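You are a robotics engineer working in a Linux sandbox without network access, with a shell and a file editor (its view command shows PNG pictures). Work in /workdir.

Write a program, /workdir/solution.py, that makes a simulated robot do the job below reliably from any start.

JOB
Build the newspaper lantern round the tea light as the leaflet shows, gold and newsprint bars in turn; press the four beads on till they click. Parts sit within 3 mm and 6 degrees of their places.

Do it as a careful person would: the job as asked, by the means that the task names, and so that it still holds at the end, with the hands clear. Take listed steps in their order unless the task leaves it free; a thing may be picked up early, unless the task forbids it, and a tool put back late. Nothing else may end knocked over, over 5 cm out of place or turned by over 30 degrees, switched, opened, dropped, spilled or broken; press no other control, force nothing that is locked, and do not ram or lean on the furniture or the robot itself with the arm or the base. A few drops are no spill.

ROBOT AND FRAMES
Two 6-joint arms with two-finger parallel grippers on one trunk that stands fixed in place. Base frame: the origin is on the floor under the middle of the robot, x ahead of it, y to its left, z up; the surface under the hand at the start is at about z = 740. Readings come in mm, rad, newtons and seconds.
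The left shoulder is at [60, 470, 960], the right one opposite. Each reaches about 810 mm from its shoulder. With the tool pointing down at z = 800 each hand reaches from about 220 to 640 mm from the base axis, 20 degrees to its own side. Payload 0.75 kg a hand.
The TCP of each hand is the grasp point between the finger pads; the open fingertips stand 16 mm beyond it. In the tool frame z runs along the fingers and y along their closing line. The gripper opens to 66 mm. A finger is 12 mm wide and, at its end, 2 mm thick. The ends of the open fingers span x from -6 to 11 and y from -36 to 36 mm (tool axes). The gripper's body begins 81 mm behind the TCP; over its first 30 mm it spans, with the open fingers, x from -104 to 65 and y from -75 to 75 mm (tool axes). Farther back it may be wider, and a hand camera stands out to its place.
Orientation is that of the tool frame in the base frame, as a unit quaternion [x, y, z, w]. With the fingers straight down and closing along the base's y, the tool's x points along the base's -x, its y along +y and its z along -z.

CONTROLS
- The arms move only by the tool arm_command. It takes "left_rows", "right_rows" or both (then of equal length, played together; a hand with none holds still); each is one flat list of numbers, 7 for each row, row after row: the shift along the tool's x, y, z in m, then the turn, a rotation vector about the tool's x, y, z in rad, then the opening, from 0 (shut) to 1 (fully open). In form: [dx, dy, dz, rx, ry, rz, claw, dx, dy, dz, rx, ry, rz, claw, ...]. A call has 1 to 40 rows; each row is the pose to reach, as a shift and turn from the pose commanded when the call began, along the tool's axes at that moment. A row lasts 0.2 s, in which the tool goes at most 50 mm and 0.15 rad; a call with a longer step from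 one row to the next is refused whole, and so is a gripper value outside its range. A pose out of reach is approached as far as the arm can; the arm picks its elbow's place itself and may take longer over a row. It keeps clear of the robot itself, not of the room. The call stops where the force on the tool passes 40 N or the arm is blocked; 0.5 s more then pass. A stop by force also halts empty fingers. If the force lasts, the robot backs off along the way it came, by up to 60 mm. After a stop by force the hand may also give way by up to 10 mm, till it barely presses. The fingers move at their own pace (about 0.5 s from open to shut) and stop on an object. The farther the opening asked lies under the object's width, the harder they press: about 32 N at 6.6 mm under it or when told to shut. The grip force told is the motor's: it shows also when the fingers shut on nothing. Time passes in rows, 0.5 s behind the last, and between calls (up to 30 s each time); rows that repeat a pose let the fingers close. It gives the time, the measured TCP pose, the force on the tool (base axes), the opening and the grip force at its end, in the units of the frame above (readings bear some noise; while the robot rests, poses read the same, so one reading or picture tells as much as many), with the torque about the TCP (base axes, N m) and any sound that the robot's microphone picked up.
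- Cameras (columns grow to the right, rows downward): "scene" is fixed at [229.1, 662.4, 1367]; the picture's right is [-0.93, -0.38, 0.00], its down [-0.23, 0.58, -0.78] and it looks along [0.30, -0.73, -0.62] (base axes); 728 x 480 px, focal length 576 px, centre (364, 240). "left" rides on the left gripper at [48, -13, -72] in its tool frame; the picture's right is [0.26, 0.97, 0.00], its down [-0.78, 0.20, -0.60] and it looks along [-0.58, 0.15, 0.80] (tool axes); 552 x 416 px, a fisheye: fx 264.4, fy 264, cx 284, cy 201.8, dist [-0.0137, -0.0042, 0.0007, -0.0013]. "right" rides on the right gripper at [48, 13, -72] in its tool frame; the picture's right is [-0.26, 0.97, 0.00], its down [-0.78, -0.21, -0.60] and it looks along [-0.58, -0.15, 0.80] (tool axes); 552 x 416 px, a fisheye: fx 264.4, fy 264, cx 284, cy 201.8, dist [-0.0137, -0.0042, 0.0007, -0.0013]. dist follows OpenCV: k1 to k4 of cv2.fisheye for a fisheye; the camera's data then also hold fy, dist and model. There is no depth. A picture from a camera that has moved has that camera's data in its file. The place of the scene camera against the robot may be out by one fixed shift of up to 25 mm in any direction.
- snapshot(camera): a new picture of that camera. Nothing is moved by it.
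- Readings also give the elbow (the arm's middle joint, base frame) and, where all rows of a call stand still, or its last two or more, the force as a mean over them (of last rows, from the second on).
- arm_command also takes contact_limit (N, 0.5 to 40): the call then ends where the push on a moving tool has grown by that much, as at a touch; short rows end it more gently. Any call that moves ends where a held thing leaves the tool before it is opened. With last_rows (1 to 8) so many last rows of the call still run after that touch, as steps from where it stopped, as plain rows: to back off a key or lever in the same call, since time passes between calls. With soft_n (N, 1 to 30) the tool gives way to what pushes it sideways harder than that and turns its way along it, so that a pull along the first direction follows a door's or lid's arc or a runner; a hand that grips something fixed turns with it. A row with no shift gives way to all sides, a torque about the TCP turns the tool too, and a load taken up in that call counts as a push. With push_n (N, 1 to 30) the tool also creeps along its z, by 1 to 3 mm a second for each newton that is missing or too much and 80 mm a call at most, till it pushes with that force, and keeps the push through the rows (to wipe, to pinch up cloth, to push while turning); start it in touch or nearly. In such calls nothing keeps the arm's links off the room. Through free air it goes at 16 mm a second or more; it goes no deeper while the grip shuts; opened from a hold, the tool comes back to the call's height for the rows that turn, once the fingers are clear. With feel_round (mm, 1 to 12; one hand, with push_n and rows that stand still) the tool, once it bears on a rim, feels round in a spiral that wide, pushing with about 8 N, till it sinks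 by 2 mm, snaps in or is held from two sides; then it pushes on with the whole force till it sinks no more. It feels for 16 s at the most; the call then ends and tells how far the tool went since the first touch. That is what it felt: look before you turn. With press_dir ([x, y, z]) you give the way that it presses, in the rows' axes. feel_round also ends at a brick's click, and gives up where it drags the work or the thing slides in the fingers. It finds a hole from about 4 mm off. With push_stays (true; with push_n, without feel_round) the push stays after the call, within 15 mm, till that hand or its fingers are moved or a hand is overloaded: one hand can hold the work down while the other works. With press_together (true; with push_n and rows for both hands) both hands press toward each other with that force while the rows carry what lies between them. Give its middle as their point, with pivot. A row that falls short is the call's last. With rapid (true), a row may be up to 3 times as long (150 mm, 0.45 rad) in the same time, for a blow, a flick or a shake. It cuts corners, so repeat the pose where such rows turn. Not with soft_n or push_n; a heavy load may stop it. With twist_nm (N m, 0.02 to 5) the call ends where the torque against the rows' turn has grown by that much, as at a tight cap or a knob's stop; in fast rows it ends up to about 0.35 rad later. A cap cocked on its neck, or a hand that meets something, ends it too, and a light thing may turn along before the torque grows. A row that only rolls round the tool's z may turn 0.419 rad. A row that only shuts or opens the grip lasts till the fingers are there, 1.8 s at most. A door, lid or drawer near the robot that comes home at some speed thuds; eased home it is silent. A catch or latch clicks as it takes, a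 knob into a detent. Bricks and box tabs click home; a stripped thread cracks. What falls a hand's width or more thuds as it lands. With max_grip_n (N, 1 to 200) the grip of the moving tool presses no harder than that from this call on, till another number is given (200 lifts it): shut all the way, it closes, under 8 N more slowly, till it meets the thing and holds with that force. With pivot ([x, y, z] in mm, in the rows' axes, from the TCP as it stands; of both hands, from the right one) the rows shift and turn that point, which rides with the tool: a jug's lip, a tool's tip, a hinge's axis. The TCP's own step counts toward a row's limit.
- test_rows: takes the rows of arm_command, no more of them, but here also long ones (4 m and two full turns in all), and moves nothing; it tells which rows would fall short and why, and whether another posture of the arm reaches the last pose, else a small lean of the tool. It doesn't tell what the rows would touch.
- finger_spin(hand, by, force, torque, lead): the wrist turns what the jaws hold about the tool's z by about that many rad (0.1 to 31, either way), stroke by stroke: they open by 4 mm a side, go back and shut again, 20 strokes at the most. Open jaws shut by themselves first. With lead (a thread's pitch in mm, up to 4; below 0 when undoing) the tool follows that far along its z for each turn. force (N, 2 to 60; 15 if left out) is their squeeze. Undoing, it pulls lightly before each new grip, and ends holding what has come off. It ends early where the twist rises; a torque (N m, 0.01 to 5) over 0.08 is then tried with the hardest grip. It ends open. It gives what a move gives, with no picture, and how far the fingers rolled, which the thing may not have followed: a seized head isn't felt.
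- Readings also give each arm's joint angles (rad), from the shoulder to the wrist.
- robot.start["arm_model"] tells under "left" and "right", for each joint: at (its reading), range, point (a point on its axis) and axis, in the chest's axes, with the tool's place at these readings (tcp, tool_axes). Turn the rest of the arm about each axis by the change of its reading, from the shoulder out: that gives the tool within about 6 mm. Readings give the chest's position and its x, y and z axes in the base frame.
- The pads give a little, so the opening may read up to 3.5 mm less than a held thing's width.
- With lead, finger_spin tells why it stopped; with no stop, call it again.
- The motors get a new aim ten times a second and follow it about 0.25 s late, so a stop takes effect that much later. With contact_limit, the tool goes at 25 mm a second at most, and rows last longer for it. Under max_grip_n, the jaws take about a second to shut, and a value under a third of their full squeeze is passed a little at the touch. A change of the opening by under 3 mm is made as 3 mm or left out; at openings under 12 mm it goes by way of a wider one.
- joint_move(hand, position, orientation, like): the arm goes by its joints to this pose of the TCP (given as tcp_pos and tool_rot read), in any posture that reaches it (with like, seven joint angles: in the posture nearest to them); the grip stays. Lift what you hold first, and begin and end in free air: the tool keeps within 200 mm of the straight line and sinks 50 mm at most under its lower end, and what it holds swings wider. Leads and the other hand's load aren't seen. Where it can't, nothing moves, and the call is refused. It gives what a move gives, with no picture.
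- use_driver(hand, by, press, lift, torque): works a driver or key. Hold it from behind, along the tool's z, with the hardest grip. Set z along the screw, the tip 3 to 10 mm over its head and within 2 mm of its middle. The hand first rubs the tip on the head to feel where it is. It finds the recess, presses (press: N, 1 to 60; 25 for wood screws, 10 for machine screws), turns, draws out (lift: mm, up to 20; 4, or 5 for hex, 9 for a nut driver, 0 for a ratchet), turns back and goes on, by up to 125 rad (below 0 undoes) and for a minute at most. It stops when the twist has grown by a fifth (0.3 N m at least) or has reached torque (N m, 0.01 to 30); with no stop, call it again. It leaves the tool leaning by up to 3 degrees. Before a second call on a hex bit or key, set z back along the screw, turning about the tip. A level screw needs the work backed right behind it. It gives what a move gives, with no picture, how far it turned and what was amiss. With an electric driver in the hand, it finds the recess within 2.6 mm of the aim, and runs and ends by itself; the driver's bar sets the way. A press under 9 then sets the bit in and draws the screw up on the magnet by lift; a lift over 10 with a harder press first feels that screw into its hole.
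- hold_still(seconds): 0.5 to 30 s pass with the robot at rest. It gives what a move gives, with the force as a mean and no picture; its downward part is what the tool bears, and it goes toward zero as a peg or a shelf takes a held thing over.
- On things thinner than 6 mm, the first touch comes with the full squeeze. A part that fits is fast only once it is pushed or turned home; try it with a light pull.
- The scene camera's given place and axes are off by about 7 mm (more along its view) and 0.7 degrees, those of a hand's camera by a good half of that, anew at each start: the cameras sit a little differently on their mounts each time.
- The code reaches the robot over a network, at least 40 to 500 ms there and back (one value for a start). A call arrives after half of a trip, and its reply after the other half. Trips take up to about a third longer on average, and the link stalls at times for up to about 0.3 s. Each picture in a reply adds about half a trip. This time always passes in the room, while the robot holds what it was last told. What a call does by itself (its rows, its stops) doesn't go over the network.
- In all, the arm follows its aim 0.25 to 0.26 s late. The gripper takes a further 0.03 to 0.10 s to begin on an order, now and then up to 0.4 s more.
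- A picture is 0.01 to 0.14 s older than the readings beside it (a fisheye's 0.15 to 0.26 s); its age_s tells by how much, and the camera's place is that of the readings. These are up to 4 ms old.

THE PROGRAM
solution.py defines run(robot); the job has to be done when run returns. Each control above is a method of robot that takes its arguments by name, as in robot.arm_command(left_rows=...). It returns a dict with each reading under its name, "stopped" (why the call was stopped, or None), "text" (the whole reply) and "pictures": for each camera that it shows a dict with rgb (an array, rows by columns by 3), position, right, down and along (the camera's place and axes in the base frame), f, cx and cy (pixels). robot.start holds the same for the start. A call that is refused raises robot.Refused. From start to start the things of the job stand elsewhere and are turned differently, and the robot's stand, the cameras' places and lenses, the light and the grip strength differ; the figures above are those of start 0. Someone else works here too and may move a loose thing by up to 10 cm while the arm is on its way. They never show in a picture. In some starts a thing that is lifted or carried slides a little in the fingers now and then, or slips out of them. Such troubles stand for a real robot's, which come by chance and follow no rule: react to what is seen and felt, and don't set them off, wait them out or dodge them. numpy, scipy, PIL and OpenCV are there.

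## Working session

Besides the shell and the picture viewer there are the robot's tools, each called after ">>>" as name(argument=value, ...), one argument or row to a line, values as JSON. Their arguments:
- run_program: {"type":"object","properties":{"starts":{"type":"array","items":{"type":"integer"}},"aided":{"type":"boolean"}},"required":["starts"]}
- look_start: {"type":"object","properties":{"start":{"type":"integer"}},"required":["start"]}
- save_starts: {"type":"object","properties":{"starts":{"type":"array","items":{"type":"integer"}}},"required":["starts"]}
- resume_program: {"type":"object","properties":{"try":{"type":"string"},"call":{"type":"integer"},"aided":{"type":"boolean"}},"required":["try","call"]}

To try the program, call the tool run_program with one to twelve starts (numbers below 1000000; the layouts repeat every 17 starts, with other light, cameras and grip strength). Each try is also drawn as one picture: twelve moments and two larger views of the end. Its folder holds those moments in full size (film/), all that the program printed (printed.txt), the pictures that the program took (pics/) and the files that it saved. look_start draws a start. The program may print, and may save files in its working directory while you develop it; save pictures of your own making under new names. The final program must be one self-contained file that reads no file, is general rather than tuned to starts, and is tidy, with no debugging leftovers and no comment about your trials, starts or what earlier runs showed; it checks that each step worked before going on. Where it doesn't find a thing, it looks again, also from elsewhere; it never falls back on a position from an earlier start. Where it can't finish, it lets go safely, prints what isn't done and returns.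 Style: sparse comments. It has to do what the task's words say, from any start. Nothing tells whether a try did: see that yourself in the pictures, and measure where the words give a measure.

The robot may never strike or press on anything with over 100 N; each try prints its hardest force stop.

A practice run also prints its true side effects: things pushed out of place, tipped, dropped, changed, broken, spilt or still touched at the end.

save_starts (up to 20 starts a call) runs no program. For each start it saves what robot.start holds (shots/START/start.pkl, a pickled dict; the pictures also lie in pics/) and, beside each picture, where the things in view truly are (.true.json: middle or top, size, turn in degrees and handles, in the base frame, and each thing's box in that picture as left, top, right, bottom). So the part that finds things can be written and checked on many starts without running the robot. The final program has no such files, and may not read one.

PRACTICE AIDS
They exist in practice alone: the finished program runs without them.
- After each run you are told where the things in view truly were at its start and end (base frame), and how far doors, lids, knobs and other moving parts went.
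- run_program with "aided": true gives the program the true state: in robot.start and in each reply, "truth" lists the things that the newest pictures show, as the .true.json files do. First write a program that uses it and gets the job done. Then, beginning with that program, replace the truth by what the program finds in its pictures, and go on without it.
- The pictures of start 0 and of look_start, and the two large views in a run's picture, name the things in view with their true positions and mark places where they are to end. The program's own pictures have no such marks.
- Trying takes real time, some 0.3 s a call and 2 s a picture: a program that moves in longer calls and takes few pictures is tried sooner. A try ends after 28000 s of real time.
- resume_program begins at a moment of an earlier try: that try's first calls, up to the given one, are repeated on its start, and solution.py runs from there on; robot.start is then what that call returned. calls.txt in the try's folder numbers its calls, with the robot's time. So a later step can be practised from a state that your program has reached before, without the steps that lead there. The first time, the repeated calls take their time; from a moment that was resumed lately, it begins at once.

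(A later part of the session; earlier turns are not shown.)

```bash
cd /workdir && cat src/e_arm.py src/f_room.py src/g_kinds.py
```

```text
# ---------------------------------------------------------------- arms

UPPER_ARM, ELBOW_BEND, FOREARM, HAND = 305.85, 0.196, 300.0, 199.7
LOWEST = np.array([-2.9, -1.7, 0.55, -2.9, 0.3, -2.9])
HIGHEST = np.array([2.9, 1.15, 2.9, 2.9, 2.1, 2.9])
DOWN = ry(np.pi)
GAPE = 66.0
# How far the command must lead each joint against friction and sag: when it falls and when it rises.
LEADS = np.array([[-2.5, -54, -13, -2, -3, -2], [2.5, -6, -1, 2, 3, 2]]) / 1000
STIFFNESS = np.array([200, 200, 200, 60, 60, 20])  # N m per rad


def forward(side, q):
    """The tool's pose in the base frame. side is 1 for the left arm and -1 for the right."""
    turret = rz(-side * q[0])
    forearm = turret @ ry(q[1] + q[2])
    tool = forearm @ rz(-side * q[3]) @ ry(q[4]) @ rz(-side * q[5])
    wrist = (60, side * 470, 960) + UPPER_ARM * turret @ ry(q[1] + ELBOW_BEND)[:, 2] + FOREARM * forearm[:, 2]
    return pose(tool, wrist + HAND * tool[:, 2])


def backward(side, tools):
    """Joint angles for one pose or many, elbow up; a pose out of reach gives a straight elbow."""
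    x, y, z = np.moveaxis(tools[..., :3, 3] - HAND * tools[..., :3, 2] - (60, side * 470, 960), -1, 0)
    heading, out = np.arctan2(y, x), np.hypot(x, y)
    bend = np.arccos(np.clip((out ** 2 + z ** 2 - UPPER_ARM ** 2 - FOREARM ** 2) / (2 * UPPER_ARM * FOREARM), -1, 1))
    lean = np.arctan2(out, z) - np.arctan2(FOREARM * np.sin(bend), UPPER_ARM + FOREARM * np.cos(bend))
    ch, sh, c, s = (a[..., None] for a in (np.cos(heading), np.sin(heading), np.cos(lean + bend), np.sin(lean + bend)))
    ahead = ch * tools[..., 0, :3] + sh * tools[..., 1, :3]
    across = ch * tools[..., 1, :3] - sh * tools[..., 0, :3]
    under, along = c * ahead - s * tools[..., 2, :3], s * ahead + c * tools[..., 2, :3]
    return np.stack([-side * heading, lean - ELBOW_BEND, bend + ELBOW_BEND,
                     -side * np.arctan2(across[..., 2], under[..., 2]), np.arccos(np.clip(along[..., 2], -1, 1)),
                     -side * np.arctan2(along[..., 1], -along[..., 0])], -1)


def slopes_of(function, values):
    """How a pose changes, in its own frame, with each of the values it depends on."""
    back = inv(function(values))
    return np.array([twist(back @ function(values + step)) for step in np.eye(len(values)) * 1e-5]).T / 1e-5


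def between(a, b, share):
    return pose(a[:3, :3] @ rot(share * rotvec(inv(a) @ b)), a[:3, 3] + share * (b[:3, 3] - a[:3, 3]))


def raised(tools, rise):
    """Tool poses drawn back as steeply as the slot between the fingers allows."""
    across, tools = tools[..., :3, 1], tools.copy()
    tools[..., :3, 3] += rise * unit(UP - across * across[..., 2:])
    return tools


class Gauge:
    """Kalman filter for an arm's errors: its stand, joint zeros, tool, and a rest that fades as the arm moves."""

    REST = np.square([1.0, 1.0, 1.0, 0.005, 0.005, 0.005])

    def __init__(self, side, site):
        self.side, self.site, self.anchor = side, site, np.zeros(6)
        self.errors = np.zeros(24)
        self.spread = np.diag(np.r_[np.square([25, 25, 8, 0.01, 0.01, 0.1, 0.02, 0.02, 0.03, 0.05, 0.05, 0.05,
                                               1.5, 1.5, 1.5, 0.008, 0.008, 0.008]), self.REST])

    def fade(self, q):
        return np.exp(-np.linalg.norm((q - self.anchor) * [2, 2, 2, 1, 1, 0.7]))

    def tool(self, q, errors=None):
        """The true tool pose in the site frame at these joint readings."""
        e = self.errors if errors is None else errors
        return (untwist(e[:6]) @ inv(self.site) @ forward(self.side, q + e[6:12])
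                @ untwist(e[12:18] + self.fade(q) * e[18:]))

    def joints(self, tools, rest=0.0):
        e = self.errors
        return backward(self.side, self.site @ inv(untwist(e[:6])) @ tools @ inv(untwist(e[12:18] + rest * e[18:]))) - e[6:12]

    def exact_joints(self, tool):
        return self.joints(tool, self.fade(self.joints(tool)))

    def doubt(self, q):
        """Moves the filter to these readings and gives the spread of the tool's pose there."""
        keep = np.r_[np.ones(18), np.full(6, self.fade(q))]
        self.errors, self.anchor = self.errors * keep, q
        self.spread = self.spread * np.outer(keep, keep) + np.diag(np.r_[np.zeros(18), self.REST * (1.03 - keep[-1] ** 2)])
        slopes = slopes_of(lambda e: self.tool(q, e), self.errors)
        return slopes @ self.spread @ slopes.T

    def learn(self, q, tool, spread):
        """Takes in the pose and spread that a picture gave, starting from doubt(q)."""
        slopes = slopes_of(lambda e: self.tool(q, e), self.errors)
        before = slopes @ self.spread @ slopes.T
        gain = self.spread @ slopes.T @ np.linalg.inv(before)
        for _ in range(3):
            self.errors = self.errors + gain @ twist(inv(self.tool(q)) @ tool)
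        self.spread = self.spread - gain @ (before - spread) @ gain.T


class Hand:
    """An arm with its gripper and camera. Poses are true ones, in the site frame."""

    def __init__(self, robot, name):
        self.robot, self.name, self.side = robot, name, 1 if name == 'left' else -1
        self.gauge, self.opening, self.clicked = Gauge(self.side, pose()), GAPE, False
        self.read(robot.start)
        self.mount = self.told_mount = inv(forward(self.side, self.q)) @ camera_of(robot.start['pictures'][name])
        self.aim, self.trim, self.synced, self.load = self.q, np.zeros(6), False, None

    def read(self, reply):
        self.reply, self.stopped, self.width = reply, reply['stopped'], reply[self.name + '_width']
        self.clicked |= bool(re.search('heard.*(snap|click)', reply['text']))
        told = pose(Rotation.from_quat(reply[self.name + '_tool_rot']).as_matrix(), reply[self.name + '_tcp_pos'])
        q = np.delete(reply[self.name + '_joint angles'], 2)
        weights = np.array([0.01, 0.01, 0.01, 1, 1, 1])
        slopes = slopes_of(lambda j: forward(self.side, j), q) * weights[:, None]
        rest = twist(inv(forward(self.side, q)) @ told) * weights
        self.q = q + np.linalg.solve(slopes.T @ slopes + np.eye(6), slopes.T @ rest)

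    @property
    def tool(self):
        return self.gauge.tool(self.q)

    def snapshot(self):
        picture = self.robot.snapshot(camera=self.name)['pictures'][self.name]
        self.q = backward(self.side, camera_of(picture) @ inv(self.told_mount))
        return picture

    def take(self, part, hold, grasp):
        self.load, part.hand, part.hold, part.grasp = part, self, hold, grasp

    def let_go(self):
        part, self.load = self.load, None
        part.rest, part.hand = part.place, None

    def sync(self):
        if not self.synced:
            self.jump(self.q)

    def jump(self, q):
        """Goes to joint readings by an absolute move, after which the commanded pose is known."""
        goal = forward(self.side, q)
        self.read(self.robot.joint_move(hand=self.name, position=goal[:3, 3].tolist(),
                                        orientation=Rotation.from_matrix(goal[:3, :3]).as_quat().tolist(),
                                        like=np.insert(q, 2, 0).tolist()))
        self.aim, self.synced = q, not self.stopped

    def send(self, aims, **options):
        """Plays commanded joint angles as rows; False if the robot stopped on the way."""
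        goals, last = [], forward(self.side, self.aim)
        for aim in aims:
            goal = forward(self.side, aim)
            step = twist(inv(last) @ goal)
            count = int(max(np.linalg.norm(step[:3]) / 48, np.linalg.norm(step[3:]) / 0.145)) + 1
            goals += [between(last, goal, (i + 1) / count) for i in range(count)]
            last = goal
        for start in range(0, len(goals), 40):
            back, batch = inv(forward(self.side, self.aim)), goals[start:start + 40]
            rows = [np.r_[twist(back @ goal) / [1000, 1000, 1000, 1, 1, 1], self.opening / GAPE] for goal in batch]
            self.read(self.robot.arm_command(**{self.name + '_rows': np.ravel(rows).tolist()}, **options))
            self.aim = backward(self.side, batch[-1])
            if self.stopped:
                self.aim, self.synced = self.q, False
                return False
        return True

    def follow(self, path, **options):
        """Takes the joint readings along a path, leading each joint by its friction."""
        aims, last, aim = [], self.q, self.aim
        for q in path:
            moving = np.abs(q - last) > 0.001
            aim = np.where(moving, q + self.trim + np.where(q > last, LEADS[1], LEADS[0]), aim)
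            last = np.where(moving, q, last)
            aims.append(aim)
        return self.send(aims, **options)

    def straight(self, start, goal, step):
        move = twist(inv(start) @ goal)
        count = int(max(np.linalg.norm(move[:3]), 300 * np.linalg.norm(move[3:])) / step) + 1
        return [self.gauge.exact_joints(between(start, goal, (i + 1) / count)) for i in range(count)]

    def line(self, goal, step=30.0, **options):
        return self.follow(self.straight(self.tool, goal, step), **options)

    def settle(self, goal, point, within=(0.6, 0.6, 2.0), tries=4):
        """Comes down to a pose, again and again if need be, each joint always from the same side."""
        for attempt in range(tries):
            q, above = self.gauge.exact_joints(goal), raised(goal, 9)
            away = self.gauge.exact_joints(above) - q
            away = np.where(away < 0, -1, 1) * np.maximum(np.abs(away), [0.004, 0.012, 0.01, 0.008, 0.008, 0.008])
            away[1] = -abs(away[1])
            path = self.straight(self.tool, above, 15)[:-1] + [q + away * s for s in (1, 1, 0.75, 0.5, 0.25, 0)]
            if not self.follow(path):
                return False
            miss = carry(self.tool, point) - carry(goal, point)
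            log('    settle', miss)
            self.trim += self.steps_for(-np.clip(miss, -4, 4) * (0.8 if attempt == 0 else 0.5), point)
            level = unit(goal[:3, 1] * [1, 1, 0])
            if np.all(np.abs([miss @ np.cross(level, UP), miss @ level, miss[2]]) < within):
                return True
        return False

    def slopes(self, point):
        """How a point of the tool moves, and how the tool turns, in the site's axes with each joint."""
        slopes = slopes_of(lambda q: self.gauge.tool(q) @ shift(*point), self.q)
        return np.vstack([self.tool[:3, :3] @ slopes[:3], self.tool[:3, :3] @ slopes[3:]])

    def steps_for(self, move, point):
        slopes = self.slopes(point) * np.array([1, 1, 1, 100, 100, 100])[:, None]
        return np.linalg.solve(slopes.T @ slopes + 400 * np.eye(6), slopes.T @ np.r_[move, 0, 0, 0])

    def grip(self, opening, **options):
        self.opening = float(np.clip(opening, 0, GAPE))
        rows = [0.0] * 6 + [self.opening / GAPE]
        self.read(self.robot.arm_command(**{self.name + '_rows': rows}, **options))


def camera_of(picture):
    axes = Rotation.from_matrix(np.c_[picture['right'], picture['down'], picture['along']]).as_matrix()
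    return pose(axes, picture['position'])


# ---------------------------------------------------------------- room to move

def balls(points, radius):
    points = np.vstack(points)
    return np.c_[points, np.full(len(points), radius)]


def circle(radius, count, x=0.0, y=0.0, z=0.0):
    a = np.arange(count) * TAU / count
    return np.c_[x + radius * np.cos(a), y + radius * np.sin(a), np.full(count, z)]


def rim(xs, ys, z):
    corners = np.array([(xs[i], ys[j], z) for i, j in ((0, 0), (0, 1), (1, 1), (1, 0), (0, 0))])
    return [np.linspace(a, b, int(np.linalg.norm(b - a) / 7)) for a, b in zip(corners, corners[1:])]


def moved(place, bulk):
    return np.c_[carry(place, bulk[:, :3]), bulk[:, 3]]


FITTINGS = np.vstack([
    balls([np.linspace((*p, FOOT_TOP), (*p, POST_TOP - POST_RADIUS), 16) for p in POSTS], POST_RADIUS),
    balls([peg.centre + 2 * UP for peg in PEGS], 3.5),
    balls([(x, y, 3) for x in (20, 80) for y in (-180, -240)], 3),
    balls(rim((-58, 58), (-58, 58), FOOT_TOP - 2) + [circle(23, 24, z=FOOT_TOP + 2)], 2)])
BOARD_RIM = balls(rim((-158, 118), (-278, 278), -2), 2)

PALM = [box((-20, 20), (-76, 76), (-105, -81), BLACK), box((20, 65), (-28, 28), (-105, -74), BLACK),
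        box((-120, -20), (-22, 22), (-140, -95), BLACK), box((-42, 32), (-35, 35), (-230, -105), BLACK)]
ARM_BULK = np.vstack([balls([(0, y, z) for y in (-30, 30) for z in (5, -25, -55)], 28),
                      balls([(0, y, -95) for y in (-55, 0, 55)] + [(x, 0, -105) for x in (-95, -50, 40)], 36),
                      balls([(0, 0, z) for z in (-140, -180, -220)], 45)])
TIP = np.array([4.5, 0.0, 16.0])


def beyond_board(x, y):
    return np.maximum(np.abs(x + 20) - 140, np.abs(y) - 280)


def beyond_foot(x, y):
    return np.maximum(np.abs(x), np.abs(y)) - FOOT_HALF


def floor_height(x, y):
    return np.where(beyond_foot(x, y) < 0, FOOT_TOP, np.where(beyond_board(x, y) < 0, 0, -BOARD_THICK))


def gripper_gap(tools, width, bulk):
    """How far the gripper stays from a set of balls, for each of many tool poses. The palm gets a margin."""
    hulls = [(hull, side * width / 2, 0) for side in (-1, 1) for hull in FINGERS[side]] + [(hull, 0, 4) for hull in PALM]
    local = (bulk[None, :, :3] - tools[:, None, :3, 3]) @ tools[:, :3, :3]
    gap = np.full(len(tools), 80.0)
    for hull, y, margin in hulls:
        points = local - (0, y, 0)
        row, column = np.nonzero(np.sum((points - hull.centre) ** 2, 2) < (hull.bound + 35 + bulk[:, 3]) ** 2)
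        away = (points[row, column] @ hull.planes[:, :3].T + hull.planes[:, 3]).max(1)
        np.minimum.at(gap, row, away - bulk[column, 3] - margin)
    return gap


def ground_gap(tools, width, wall):
    """How far the gripper stays above the work and before the leaflet, whose foot is at x = wall or beyond."""
    corners = np.vstack([hull.corners + (0, side * width / 2, 0) for side in (-1, 1) for hull in FINGERS[side]]
                        + [hull.corners for hull in PALM])
    x, y, z = np.moveaxis(corners @ tools[:, :3, :3].transpose(0, 2, 1) + tools[:, None, :3, 3], -1, 0)
    # Fingertips may go near the ground; the palm may not.
    allowance = np.where(corners[:, 2] > 0, 4, np.where(corners[:, 2] < -70, -4, 0))
    return np.minimum(z - floor_height(x, y) + allowance, (wall + 0.7 * (z + BOARD_THICK) - x) * 0.8).min(1)


def load_gap(places, load, bulk):
    """How far a part stays from a set of balls, for each of many poses."""
    points = load[:, :3] @ places[:, :3, :3].transpose(0, 2, 1) + places[:, None, :3, 3]
    away, index = cKDTree(bulk[:, :3]).query(points, k=2)
    return ((away - bulk[index, 3]).min(2) - load[:, 3]).min(1)


def strain(q):
    """A cost for postures in which the arm is inexact: elbow or wrist nearly straight."""
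    cost = ((np.maximum(1.0 - q[..., 2], 0) / 0.2) ** 2 + (np.maximum(0.8 - q[..., 4], 0) / 0.25) ** 2
            + 0.04 * (q[..., 3] ** 2 + q[..., 5] ** 2))
    return np.where(np.all((q > LOWEST) & (q < HIGHEST), -1), cost, np.inf)


# ---------------------------------------------------------------- the parts

def sphere(count):
    """Directions spread evenly all round."""
    z, a = 1 - (2 * np.arange(count) + 1) / count, np.arange(count) * 2.39996
    return np.c_[np.sqrt(1 - z * z) * np.cos(a), np.sqrt(1 - z * z) * np.sin(a), z]


def grip_at(x, depth, tilt, heading=0.0):
    """The tool's pose on a part, with the lower corner of the fingertips at that depth."""
    return pose(rz(heading) @ ry(tilt) @ DOWN, (x, 0, depth + 4.9 * abs(np.sin(tilt)))) @ shift(*-TIP)


class Hold:
    """A way to hold parts.

    widths: the least and the most that the gripper reads in it; wide, loose: the openings to come down over a
    part and to let it go; grips: tool poses on the part, each with its cost.
    """

    def __init__(self, widths, wide, loose, grips):
        self.widths, self.wide, self.loose = widths, wide, loose
        self.grips, self.fees = (np.array(a) for a in zip(*grips))


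class Kind:
    """What all parts of one sort share.

    period: the turn after which it looks the same, 0 if it is round; under: from its origin down to its underside;
    mouth: the height at which it meets its place; clear: the agreement with pictures that leaves no doubt;
    holds: the first is for building, the others only for setting it down elsewhere.
    """

    def __init__(self, name, count, shape, bulk, period, under, mouth, clear, holds):
        self.name, self.count, self.shape, self.bulk, self.period = name, count, shape, bulk, period
        self.under, self.mouth, self.clear, self.holds, self.hold = under, mouth, clear, holds, holds[0]
        self.turns = np.array([pose(rz(a)) for a in np.arange(0, TAU - 0.01, period or TAU / 24)])
        if period:
            self.turns = np.vstack([self.turns, self.turns @ pose(rx(np.pi))])
        self.holes = [solid for solid in shape if solid.stuff == HOLE]
        many = np.repeat(bulk, 100 // len(bulk) + 1, 0)
        ways = sphere(len(many))[np.arange(len(many)) * 37 % len(many)]
        skin, halo = many[:, :3] + 0.75 * many[:, 3:] * ways, many[:, :3] + (many[:, 3:] + 11) * unit(ways * (1, 1, 0))
        halo = halo[(cdist(halo, bulk[:, :3]) - bulk[:, 3]).min(1) > 8]
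        self.probes = np.vstack([skin, halo])
        self.signs = np.r_[np.full(len(skin), 1 / len(skin)), np.full(len(halo), -0.6 / len(halo))]


TILTS = np.arange(-0.9, 0.65, 0.1)
BY_RODS = Hold((3, 6), 19, 12,
               [(grip_at(x, depth, tilt), (x / 22) ** 2 + (tilt / 0.6) ** 2 + (depth + 5))
                for depth in (-5, -2.5) for x in (-18, -9, 0, 9, 18) for tilt in TILTS if abs(x - 16 * np.tan(tilt)) < 22])
ASKEW = Hold((3, 13.5), 24, 22,
             [(pose(rx(side * roll)) @ grip_at(x, -4.5, tilt), (x / 22) ** 2 + (tilt / 0.6) ** 2 + fee)
              for roll, fee in ((0, 0), (0.25, 0.5), (0.5, 2), (1.05, 0), (1.2, 0.5), (1.35, 2), (1.55, 6))
              for side in (-1, 1) for x in (-14, 0, 14) for tilt in TILTS[1::2] if abs(x - 16 * np.tan(tilt)) < 22])
BY_EYE = Hold((15, 22), 33, 28,
              [(grip_at(x, -4.5, tilt, heading), 1 + (heading / 0.8) ** 2 + (tilt / 0.6) ** 2)
               for x in (-SPAN, SPAN) for heading in np.arange(-0.9, 1, 0.3) for tilt in TILTS[1::2]])


def bar_kind(name, stuff):
    shape = ([Cylinder((x, 0, -7), (x, 0, 7), EYE_RADIUS, stuff) for x in (-SPAN, SPAN)]
             + [Cylinder((-33, 0, z), (33, 0, z), 3.5, stuff, rims=False) for z in (-3.5, 3.5)]
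             + [Spot((x, 0, 7 * side), side * UP, 2.9) for x in (-SPAN, SPAN) for side in (-1, 1)])
    bulk = balls([circle(6.5, 8, x, 0, z) for x in (-SPAN, SPAN) for z in (-3.5, 3.5)]
                 + [np.linspace((-30, 0, z), (30, 0, z), 11) for z in (-3.5, 3.5)], 3.5)
    return Kind(name, 4, shape, bulk, np.pi, 7, POST_TOP, 0.62, (BY_RODS, ASKEW, BY_EYE))


GOLD_BAR, NEWS_BAR = bar_kind('gold bar', GOLD), bar_kind('newsprint bar', NEWS)
BARS = (GOLD_BAR, NEWS_BAR)
CROWN = Kind('crown', 1,
             [Cylinder((x, y, -4), (x, y, 4), EYE_RADIUS, GOLD) for x, y in POSTS]
             + [Cylinder((*p * 0.58, 0), (*p * 0.85, 0), 3, GOLD, rims=False) for p in POSTS]
             + hoop(32.5, 4, -2, RED) + hoop(32.5, 4, 2, RED),
             np.vstack([balls([circle(6, 8, *p) for p in POSTS], 4), balls([circle(32.5, 40, z=z) for z in (-2, 2)], 2),
                        balls([(*p * s, 0) for p in POSTS for s in (0.64, 0.72, 0.8)], 3)]),
             np.pi / 2, 4, POST_TOP, 0.4,
             [Hold((1.5, 5.5), 18, 10,
                   [(pose(rz(a)) @ grip_at(32.5, -3.3, tilt, heading), (a / 0.5) ** 2 + (tilt / 0.4) ** 2)
                    for a in (-0.35, 0, 0.35) for heading in (-np.pi / 2, np.pi / 2) for tilt in TILTS[1::2]])])
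LIGHT = Kind('tea light', 1,
             [Cylinder((0, 0, 0), (0, 0, 18), 19, WHITE), Cylinder((0, 0, 18), (0, 0, 34), 3, GOLD, rims=False)],
             balls([circle(15, 16, z=4), circle(15, 16, z=14), circle(8, 8, z=14), (0, 0, 24), (0, 0, 32)], 4),
             0, 0, FOOT_TOP + 4.5, 0.55,
             [Hold((32, 39), 51, 44, [(grip_at(0, 7, tilt), (tilt / 0.5) ** 2) for tilt in TILTS])])
BY_SIDES = Hold((12, 19), 28, 23, [(pose(ry(tilt) @ DOWN) @ shift(-TIP[0], 0, -13), min((tilt / 0.7) ** 2, 3 * abs(tilt)))
                                   for tilt in np.arange(-3.15, 3.1, 0.15)])
ANYHOW = Hold((12, 19), 25, 23,
              [(pose(rz(a) @ rx(roll) @ ry(tilt) @ DOWN) @ shift(x - TIP[0], 0, depth - 16),
                3.5 + 0.4 * abs(x) - 0.7 * depth + roll ** 2)
               for a in (0, TAU / 48) for roll in np.arange(-0.45, 0.5, 0.15) for tilt in np.arange(-0.9, 0.95, 0.15)
               for x in (-2.5, 0, 2.5) for depth in (1.5, 3)])
BEAD = Kind('bead', 4, [Ball((0, 0, 0), 8.8, GREEN)], balls([(0, 0, 0)], 9), 0, 7, POST_TOP, 0.44, (BY_SIDES, ANYHOW))
KINDS = (CROWN, LIGHT, NEWS_BAR, GOLD_BAR, BEAD)


class Part:
    def __init__(self, kind):
        self.kind, self.rest, self.views = kind, pose(), []
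        self.hand = self.hold = self.grasp = self.goal = self.seat = self.giver = None
        self.handled = self.misses = 0
        self.studied = self.steady = self.clicked = self.done = False

    @property
    def place(self):
        return self.hand.tool @ self.grasp if self.hand else self.rest

    @place.setter
    def place(self, place):
        self.rest = place
        if self.hand:
            self.grasp = inv(self.hand.tool) @ place

    @property
    def body(self):
        return self.kind.shape, self.place

    @property
    def bulk(self):
        return moved(self.place, self.kind.bulk)
```

```bash
cd /workdir && cat src/h_see.py src/i_cell.py src/j_find.py
```

```text
# ---------------------------------------------------------------- finding things in pictures

def plane(xs, ys, z):
    """Points of a level plane as a picture: x along the rows, y down the columns."""
    return np.stack(np.broadcast_arrays(xs[None, :], ys[:, None], float(z)), -1)


def find_site(view):
    """The rough pose of the board and the foot, from a view whose camera is given in the base frame."""
    xs, ys, table = np.arange(0, 1000, 5.0), np.arange(-800, 800, 5.0), 740 + BOARD_THICK
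    maps = np.zeros((len(ys), len(xs), 2), np.float32)
    for k, (stuff, z) in enumerate(((BLUE, table), (BROWN, table + FOOT_TOP))):
        pixels = view.project(plane(xs, ys, z))
        maps[..., k] = view.sample((view.level > -0.95) * (view.likeness(stuff, 0.12) - 0.3), pixels) * view.shows(pixels)
    best = (-np.inf,)
    for yaw in np.arange(-0.4, 0.41, 0.05):
        x, y, _ = np.moveaxis(plane(np.arange(-250, 251, 5.0), np.arange(-380, 381, 5.0), 0) @ rz(yaw), -1, 0)
        foot, out = beyond_foot(x, y) < 0, beyond_board(x, y)
        pattern = np.float32(np.dstack([(out < 0) * 1.0 - (out > 0) * (out < 50) - 4 * foot, 3 * foot]))
        _, score, _, (i, j) = cv2.minMaxLoc(cv2.matchTemplate(maps, pattern, cv2.TM_CCORR))
        best = max(best, (score, yaw, xs[i] + 250, ys[j] + 380))
    return pose(rz(best[1]), (*best[2:], table))


SURFACE = plane(np.arange(-204, 301, 2.0), np.arange(-480, 481, 2.0), 0)
SURFACE[..., 2] = blur(floor_height(SURFACE[..., 0], SURFACE[..., 1]), 3)


def top_view(kind, views, known):
    """How much each spot of the work surface looks like a part of this kind, leaving out the known balls."""
    points, total, weights = SURFACE + (kind.under + kind.bulk[:, 2].mean()) * UP, 0, 0.03
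    for view in views:
        free, eye = view.free.copy(), view.camera[:3, 3]
        radii = (known[:, 3] + 1.5) * view.focal[0] / np.linalg.norm(known[:, :3] - eye, axis=1)
        for (x, y), radius in zip(view.project(known[:, :3]), radii):
            cv2.circle(free, (round(x), round(y)), round(radius) + 1, 0, -1)
        pixels, away = view.project(points), eye - points
        weight = view.shows(pixels, 4) * view.sample(free, pixels) * (230 * away[..., 2] / np.sum(away ** 2, -1)) ** 2
        total, weights = total + weight * np.sqrt(view.sample(view.evidence(kind), pixels)), weights + weight
    return cv2.morphologyEx(np.float32((total / weights) ** 2), cv2.MORPH_TOPHAT, np.ones((21, 21)))


def likely_spots(kind, views, known, count):
    """Where the footprint of a kind fits the top view best: x, y and yaw."""
    top, grid = top_view(kind, views, known), plane(*[np.arange(-84, 85, 2.0)] * 2, 0)
    best, yaws = np.zeros(top.shape), np.zeros(top.shape)
    for yaw in np.arange(0, kind.period + 0.01, 0.08):
        away = (cdist(grid[..., :2].reshape(-1, 2), kind.bulk[:, :2] @ rz(-yaw)[:2, :2]) - kind.bulk[:, 3]).min(1)
        inside, around = away < 0, (away > 4) & (away < 12)
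        score = cv2.filter2D(top, -1, np.float32(inside / inside.sum() - around / around.sum()).reshape(grid.shape[:2]))
        yaws[score > best], best = yaw, np.maximum(best, score)
    spots = []
    while len(spots) < count and best.max() > 0.15:
        at = np.unravel_index(np.argmax(best), best.shape)
        spots.append(np.r_[SURFACE[at][:2], yaws[at]])
        local = (SURFACE - SURFACE[at]) @ rz(yaws[at])
        best[np.hypot(np.maximum(np.abs(local[..., 0]) - kind.bulk[:, 0].max(), 0), local[..., 1]) < 14] = 0
    return spots


def resting(kind, spots, roll):
    """The poses in which a part with that roll comes to lie at many spots (x, y, yaw)."""
    points, radii = kind.bulk[:, :3] @ rx(roll).T, kind.bulk[:, 3]
    if kind is BEAD:
        points, radii = points - kind.under * UP, 0 * radii
    c, s = np.cos(spots[:, 2:]), np.sin(spots[:, 2:])
    x, y = spots[:, :1] + c * points[:, 0] - s * points[:, 1], spots[:, 1:2] + s * points[:, 0] + c * points[:, 1]
    need = radii - BOARD_THICK
    for out, top in ((beyond_board(x, y), 0), (beyond_foot(x, y), FOOT_TOP)):
        need = np.where(out < radii, top + np.sqrt(np.maximum(radii ** 2 - np.maximum(out, 0) ** 2, 0)), need)
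    pitches = np.arange(-0.3, 0.31, 0.025) if kind in BARS else np.zeros(1)
    heights = ((need - points[:, 2])[:, None] + pitches[:, None] * points[:, 0]).max(2)
    lowest = np.argmin(heights + np.abs(pitches), 1)
    places = np.tile(np.eye(4), (len(spots), 1, 1))
    places[:, :3, :3] = Rotation.from_euler('ZYX', np.c_[spots[:, 2], pitches[lowest], np.full(len(spots), roll)]).as_matrix()
    places[:, :3, 3] = np.c_[spots[:, :2], heights.min(1)]
    return places


def hole_darkness(view, centres, normals):
    """How much darker than its surround the mouth of each of many holes shows, and how squarely it is seen."""
    across = unit(np.cross(normals, (0.31, 0.53, 0.79)))
    rims = [np.cos(a) * across + np.sin(a) * np.cross(normals, across) for a in np.arange(8) * TAU / 8]
    inside, around = (np.array([view.sample(view.level, view.project(centres + radius * r)) for r in rims])
                      for radius in (1.4, 4.8))
    pixels, facing = view.project(centres), np.sum(unit(view.camera[:3, 3] - centres) * normals, -1)
    return np.percentile(around, 25, axis=0) - inside.mean(0), facing * view.shows(pixels) * view.sample(view.free, pixels)


def agreement(kind, views, places):
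    """For each of many poses: how well the part's looks show on it and not beside it, and how well its holes show."""
    def placed(points):
        return np.array(points) @ places[:, :3, :3].transpose(0, 2, 1) + places[:, None, :3, 3]

    probes, looks, seen, holes = placed(kind.probes), 0, 0.1, 0
    for view in views:
        pixels, near = view.project(probes), (230 / np.linalg.norm(view.camera[:3, 3] - places[0, :3, 3])) ** 2
        weight = near * view.shows(pixels) * view.sample(view.free, pixels)
        looks, seen = looks + (weight * view.sample(view.evidence(kind), pixels)) @ kind.signs, seen + weight.mean(1)
        if kind.holes:
            centres = placed([hole.centre for hole in kind.holes])
            dark, facing = hole_darkness(view, centres, placed([h.centre + h.axes[:, 2] for h in kind.holes]) - centres)
            holes = holes + near / 2 * np.sum(np.clip((facing - 0.25) / 0.4, 0, 1) * (np.clip(dark / 0.8, 0, 1) - 0.25), 1)
    return (looks + holes) / seen


def spot_of(place):
    return np.r_[place[:2, 3], yaw_of(place)]


def lay(kind, views, spot, rolls=(0, 0.25, -0.25, 0.5, -0.5, np.pi / 2)):
    """How well the best resting pose near a spot (x, y, yaw) agrees with the views, and that pose."""
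    steps = np.arange(-3, 4)
    grid = np.stack(np.meshgrid(steps, steps, steps / 60 if kind.period else [0]), -1).reshape(-1, 3)
    views, best = [view for view in views if view.shows(view.project((*spot[:2], 0)), -20)], (-np.inf,)
    for roll in rolls if kind in BARS else (0,):
        centre = spot
        for step in (2.5, 0.8):
            places = resting(kind, centre + step * grid, roll)
            score = agreement(kind, views, places) - 2e-3 * np.linalg.norm(grid * (1, 1, 60), axis=1)
            centre, place = centre + step * grid[np.argmax(score)], places[np.argmax(score)]
        level = np.ptp(floor_height(*moved(place, kind.bulk)[:, :2].T)) == 0
        score = score.max() - (0.3 if level else 0.01) * np.sin(2 * abs(roll))
        if score > best[0]:
            best = score, place
    return best


def find_hole(view, centre):
    """The direction from a bead's centre to its hole, if the view shows it."""
    normals = sphere(4000)
    dark, facing = hole_darkness(view, centre + BEAD.under * normals[:, None], normals[:, None])
    around = view.sample(view.evidence(BEAD), view.project(centre + 8 * unit(normals[:, None] + 0.65 * sphere(14))))
    dark = dark[:, 0] * (facing[:, 0] > 0.35) * (np.median(around, 1) > 0.2)
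    log('  hole', round(dark.max(), 2), round(facing[np.argmax(dark), 0], 2))
    return unit(np.maximum(dark - 0.8 * dark.max(), 0) @ normals) if dark.max() > 0.5 else None


# ---------------------------------------------------------------- moving about and looking

class Trouble(Exception):
    """A step did not go as it should."""


def dome(elevations, count):
    return np.array([rz(a) @ ry(-e)[:, 0] for e in elevations for a in np.arange(count) * TAU / count])


STEEP, SLANT, AROUND = dome((0.85, 1.1, 1.4), 8), dome((0.75, 1.0), 12), dome((0.45, 0.7, 0.95), 18)


class Cell:
    """The two hands among the parts."""

    def __init__(self, robot):
        self.robot, self.hands = robot, [Hand(robot, 'left'), Hand(robot, 'right')]
        self.parts, self.lost = [], [Part(kind) for kind in KINDS for _ in range(kind.count)]
        self.foot, self.wall = pose(), 152.0

    def other(self, hand):
        return self.hands[hand is self.hands[0]]

    def lose(self, part, how):
        if part.hand:
            part.hand.let_go()
        part.seat = None
        self.parts.remove(part)
        self.lost.append(part)
        raise Trouble(f'a {part.kind.name} {how}')

    def check(self, hand):
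        """Raises if the hand has lost what it held or its last move was cut short."""
        if hand.load and ('left the tool' in (hand.stopped or '') or hand.width < hand.load.hold.widths[0] / 2):
            self.lose(hand.load, 'slipped from the fingers')
        if hand.stopped:
            raise Trouble(hand.stopped)

    def bulk(self, without=None):
        return np.vstack([FITTINGS, BOARD_RIM] + [p.bulk for p in self.parts if p is not without and not p.hand])

    def gap(self, tools, width, bulk):
        near = cKDTree(tools[:, :3, 3]).query(bulk[:, :3], distance_upper_bound=230)[0] < np.inf
        return np.minimum(gripper_gap(tools, width, bulk[near]), ground_gap(tools, width, self.wall))

    def rate(self, hand, tools, widths, bulk, rises=(0,), comfort=6.0):
        """A cost for each tool pose, and for the way up from it; infinite where it won't do."""
        flat = tools.reshape(-1, 4, 4)
        cost = np.maximum(strain(hand.gauge.joints(flat)), strain(hand.gauge.joints(raised(flat, rises[-1]))) - 1)
        gap = np.full(len(flat), 80.0)
        for rise in rises:
            for width in widths:
                fit = np.flatnonzero(cost < np.inf)
                if len(fit):
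                    gap[fit] = np.minimum(gap[fit], self.gap(raised(flat[fit], rise), width, bulk))
                    cost[gap < 0.1 * comfort] = np.inf
        return (cost + 3 * np.maximum(1 - gap / comfort, 0) ** 2).reshape(tools.shape[:-2])

    def cheapest(self, hand, tools, fees, *terms):
        """The least sum of fee and rate among many tool poses, and its index."""
        flat, fees = tools.reshape(-1, 4, 4), np.broadcast_to(fees, tools.shape[:-2]).ravel()
        least, best = fees + strain(hand.gauge.joints(flat)), (np.inf, 0)
        for batch in np.array_split(np.argsort(least), len(flat) // 100 + 1):
            if least[batch[0]] >= best[0]:
                break
            cost = fees[batch] + self.rate(hand, flat[batch], *terms)
            best = min(best, (cost.min(), batch[np.argmin(cost)]))
        return best[0], np.unravel_index(best[1], tools.shape[:-2])

    @staticmethod
    def arm_bulk(hand, q):
        tool, wrist = hand.gauge.tool(q), hand.gauge.tool(q * [1, 1, 1, 1, 0, 1])
        forearm = carry(tool, (0, 0, -HAND)) - np.arange(1, 6)[:, None] * 60 * wrist[:3, 2]
        return np.vstack([moved(tool, ARM_BULK), balls([forearm], 45)])

    def apart(self, hand, path, bulk):
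        """The least room between an arm on its path and a set of balls."""
        own = np.vstack([self.arm_bulk(hand, q) for q in path])
        return (cdist(own[:, :3], bulk[:, :3]) - own[:, 3:] - bulk[:, 3]).min()

    def route(self, hand, goal):
        """Joint readings along a way to the goal, raised at the shoulder as far as the things below ask for."""
        count = int(np.abs((goal - hand.q) * [4, 4, 3, 2, 2, 1]).max() / 0.25) + 5
        share = np.linspace(0, 1, 2 * count + 1)[:, None]
        hump = np.abs(np.sin(np.pi * share)) ** 0.7 * np.eye(6)[1]
        bulk, best = self.bulk(), None
        for lift in (0, 0.05, 0.1, 0.16, 0.24, 0.34, 0.48):
            path = hand.q + (goal - hand.q) * share - lift * hump
            tools = np.array([hand.gauge.tool(q) for q in path])
            gap = self.gap(tools, max(hand.width, hand.opening), bulk)
            if hand.load:
                places, load = tools @ hand.load.grasp, hand.load.kind.bulk
                gap = np.minimum(gap, load_gap(places, load, bulk))
                gap = np.minimum(gap, [np.min(moved(p, load) @ [0, 0, 1, -1]) for p in places])
            gone = np.linalg.norm(tools[:, :3, 3] - tools[[0, -1], None, :3, 3], axis=2)
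            spare = (gap - np.minimum((gap[[0, -1], None] + 0.15 * gone).min(0) - 2, 25)).min()
            if best is None or spare > best[0] + 1:
                best = spare, path[2::2]
            if spare >= 0:
                break
        return best[1]

    def travel(self, hand, tool):
        goal, other = hand.gauge.exact_joints(tool), self.other(hand)
        if strain(goal) == np.inf:
            raise Trouble('a pose is out of reach')
        hand.sync()
        path, bulk = self.route(hand, goal), self.arm_bulk(other, other.q)
        ends = self.apart(hand, [hand.q, goal] if other.load else [hand.q], bulk)
        if self.apart(hand, path, bulk) < min(20, ends - 3):
            self.park(hand if other.load else other)
            path = self.route(hand, goal)
        hand.trim = np.zeros(6)
        hand.follow(path)
        self.check(hand)

    def park(self, hand):
        home = backward(hand.side, pose(DOWN, (330, hand.side * 400, 1000)))
        if np.abs(hand.q - home).max() > 0.1:
            hand.sync()
            hand.follow(self.route(hand, home))
            self.check(hand)

    def blockers(self, hand):
        other = self.other(hand)
        return finger_bodies(hand.tool, hand.width) + finger_bodies(other.tool, other.width) + [(PALM, other.tool)]

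    def bodies(self, without=None):
        return [p.body for p in self.parts if p is not without] + [(TABLE_TOP, pose())]

    def look(self, hand, picture=None):
        """Takes a picture and lets the board and the foot in it correct the arm's gauge."""
        picture = picture or hand.snapshot()
        doubt, tool = hand.gauge.doubt(hand.q), hand.tool
        view = View(picture, tool @ hand.mount)
        sights = [(view, BOARD + FOOT, self.blockers(hand) + self.bodies())]
        sure = np.diag(doubt)[:3].max() < 5
        for reaches in ((10, 4, 4), (40, 20, 8, 4, 4))[not sure:]:
            fit = Fit(sights, pose(), doubt, reaches, hinge=tool)
            view.trusted = fit.cover > 0.6 and fit.count > 15
            if view.trusted:
                hand.gauge.learn(hand.q, inv(fit.place) @ tool, fit.spread)
                break
        view.camera, view.blockers = hand.tool @ hand.mount, self.blockers(hand)
        log('  look', hand.name, twist(inv(tool) @ hand.tool) * [1, 1, 1, 57, 57, 57], round(fit.cover, 2), fit.count)
        return view

    def fit(self, part, views, spread, reaches, hinge=np.eye(4)):
        others = self.bodies(part) + [(BOARD, pose()), (FOOT + PEGS, self.foot)]
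        fit = Fit([(view, part.kind.shape, view.blockers + others) for view in views], part.place, spread, reaches, hinge=hinge)
        log('  fit', part.kind.name, twist(inv(part.place) @ fit.place) * [1, 1, 1, 57, 57, 57], round(fit.cover, 2), fit.count)
        return fit

    def vantage(self, hands, points, directions, distances, fees=0.0, avoid=None):
        """Brings the camera of one of the hands to see some points from one of the directions, and tells which hand."""
        target = points.mean(0)
        eyes = np.array([target + d * directions for d in distances]).reshape(-1, 3)
        fees = np.ravel([fees + np.zeros(len(directions)) + 0.7 * k for k in range(len(distances))])
        along = unit(target - eyes)
        across = unit(np.cross(along, UP + [1e-3, 0, 0]))
        frames = np.tile(np.eye(4), (len(eyes), 1, 1))
        frames[:, :3] = np.stack([np.cross(across, along), across, along, eyes], -1)
        best = np.inf, None, None
        for hand in hands:
            # The target is to show just above the fingertips.
            tools = frames[:, None] @ [pose(rz(a) @ ry(0.3)) @ shift(*-hand.mount[:3, 3]) for a in np.arange(8) * TAU / 8]
            cost = 0.4 * self.rate(hand, tools, (GAPE,), self.bulk(), comfort=150) + fees[:, None]
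            other = self.other(hand)
            stands = avoid or [other.q]
            bulk, there = np.vstack([self.arm_bulk(other, q) for q in stands]), other.gauge.tool(stands[0])
            gripper = finger_bodies(there, other.width) + [(PALM, there)] if other.load else []
            for i, j in zip(*np.unravel_index(np.argsort(cost, None), cost.shape)):
                if cost[i, j] >= best[0]:
                    break
                hidden = cast(gripper, eyes[i], unit(points - eyes[i]))[0] < np.linalg.norm(points - eyes[i], axis=1) - 3
                q = hand.gauge.exact_joints(tools[i, j])
                total = cost[i, j] + 6 * hidden.mean() + 0.1 * np.abs(q - hand.q).max()
                if total < best[0] and strain(q) < np.inf and (not other.load or self.apart(hand, [q], bulk) > 8):
                    best = total, hand, tools[i, j]
        cost, hand, tool = best
        if not hand:
            raise Trouble('there is no view of the work')
        log('  vantage', hand.name, round(cost, 2), hand.gauge.exact_joints(tool))
        hand.opening = GAPE
        if np.abs(hand.gauge.exact_joints(tool) - hand.q).max() > 0.1:
            self.travel(hand, tool)
        return hand


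# ---------------------------------------------------------------- finding the parts

LOOKOUTS = np.array([(x, side * y, 0.0) for side in (1, -1) for x, y in ((-90, 85), (70, 85), (70, 235), (-90, 235))])


def awkward(part):
    """Whether a part lies otherwise than flat on the board."""
    return part.place[2, 2] < 0.995 or beyond_board(*part.bulk[:, :2].T).max() > -5


class Finder(Cell):
    def calibrate(self, hand):
        """Finds how the camera truly sits on the hand, from pictures of the fingers at two openings."""
        shots = [(self.robot.start['pictures'][hand.name], hand.width)]
        hand.grip(30)
        shots.append((hand.snapshot(), hand.width))
        hand.grip(GAPE)
        sights = [(View(picture, hand.mount),
                   [finger(side, [(z, xs, np.add(ys, width / 2)) for z, xs, ys in FINGER_END]) for side in (-1, 1)], [])
                  for picture, width in shots]
        fit = Fit(sights, pose(), [3] * 3 + [0.005] * 3, (25, 10, 4, 4))
        log('calibrate', twist(fit.place), fit.cover)
        hand.mount = inv(fit.place) @ hand.mount

    def locate(self, hand):
        """Finds the board and the foot with one hand's camera, from where it is or else from elsewhere."""
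        for spot in (None, (300, 210), (400, 310), (400, 120)):
            if spot:
                hand.jump(backward(hand.side, pose(ry(-0.25) @ DOWN, (spot[0], hand.side * spot[1], 1060))))
            picture = hand.snapshot() if spot else self.robot.start['pictures'][hand.name]
            hand.gauge = Gauge(hand.side, find_site(View(picture, forward(hand.side, hand.q) @ hand.mount)))
            if self.look(hand, picture).trusted:
                return
        raise Trouble('the board with the foot is not to be seen')

    def free_hands(self):
        return [hand for hand in self.hands if not hand.load]

    def hole_of(self, bead, view):
        """The direction of a bead's hole, if the view shows it."""
        fit = self.fit(bead, [view], [4] * 3 + [1e-3] * 3, (20, 8, 4, 4))
        return find_hole(view, fit.place[:3, 3]) if fit.count > 6 else None

    def lies(self, part, place, views):
        """Notes where a loose part lies. A bead is taken to be upright unless the views speak against it."""
        turn, part.place, part.views = part.place[:3, :3], place, views
        self.wall = max(self.wall, part.bulk[:, 0].max() + 8)
        if part.kind is BEAD:
            near = sorted(views, key=lambda view: np.linalg.norm(view.camera[:3, 3] - place[:3, 3]))[:3]
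            holes = [hole for hole in (self.hole_of(part, view) for view in near) if hole is not None]
            if holes:
                turn = swing(-UP, np.sum(holes, 0))
            elif turn[2, 2] > 0.7 or max(unit(place[:3, 3] - view.camera[:3, 3]) @ turn[:, 2] for view in near) > 0.6:
                turn = np.eye(3)
            part.place = pose(turn, place[:3, 3])

    def close_views(self, place):
        """Two close views of a spot, from either side of it."""
        views, point = [], place[None, :3, 3]
        fees = 2 * (SLANT @ place[:3, 0]) ** 2
        for _ in range(2):
            views.append(self.look(self.vantage(self.free_hands(), point, SLANT, (175, 205), fees)))
            fees = fees + 4 * (1 + SLANT @ unit(views[-1].camera[:3, 3] - point[0]))
        return views

    def study(self, part):
        """Looks more closely at a part that lies awkwardly."""
        part.studied, views = True, self.close_views(part.place)
        score, place = lay(part.kind, views, spot_of(part.place))
        log('  study', part.kind.name, round(score, 2), twist(place))
        if score < 0.6 * part.kind.clear:
            self.lose(part, 'is not where it was')
        views = part.views + views if np.linalg.norm((place - part.place)[:3, 3]) < 12 else views
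        self.lies(part, lay(part.kind, views, spot_of(place))[1], views)

    def search(self, views, thorough):
        """Looks for the lost parts in the views. If thorough, it goes and checks doubtful finds."""
        for kind in KINDS:
            wanted = [part for part in self.lost if part.kind is kind]
            known = np.vstack([FITTINGS] + [part.bulk for part in self.parts])
            spots = likely_spots(kind, views, known, len(wanted) + 2) if wanted else []
            for score, place in sorted((lay(kind, views, spot) for spot in spots), key=lambda find: -find[0]):
                log('  find', kind.name, round(score, 2), twist(place))
                if not wanted or score < (0.5 if thorough else 1) * kind.clear:
                    break
                if load_gap(place[None], kind.bulk, known)[0] < -3.5:
                    continue
                seen = views
                if score < kind.clear:
                    seen = self.close_views(place)
                    score, place = lay(kind, seen, spot_of(place))
                    log('  closer', round(score, 2), twist(place))
                    if score < 0.85 * kind.clear:
                        continue
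                part = min(wanted, key=lambda p: np.linalg.norm((p.place - place)[:3, 3]))
                part.steady, part.studied = np.linalg.norm((part.place - place)[:3, 3]) < 6, seen is not views
                wanted.remove(part)
                self.lost.remove(part)
                self.parts.append(part)
                self.lies(part, place, seen)
                known = np.vstack([known, part.bulk])

    def survey(self, jitter):
        """Looks over the work surface until the lost parts are found, first near where one was last."""
        views, points = [], LOOKOUTS + jitter
        if self.parts:
            points = points[np.argsort(np.linalg.norm(points - self.lost[-1].place[:3, 3], axis=1))]
        for point in points:
            views.append(self.look(self.vantage(self.free_hands(), point[None], STEEP, (225, 255), 6 * (1 - STEEP[:, 2]))))
            if len(views) == len(points) or (self.parts and len(views) in (2, 4)):
                self.search(views, len(views) > 2)
            if not self.lost:
                return
```

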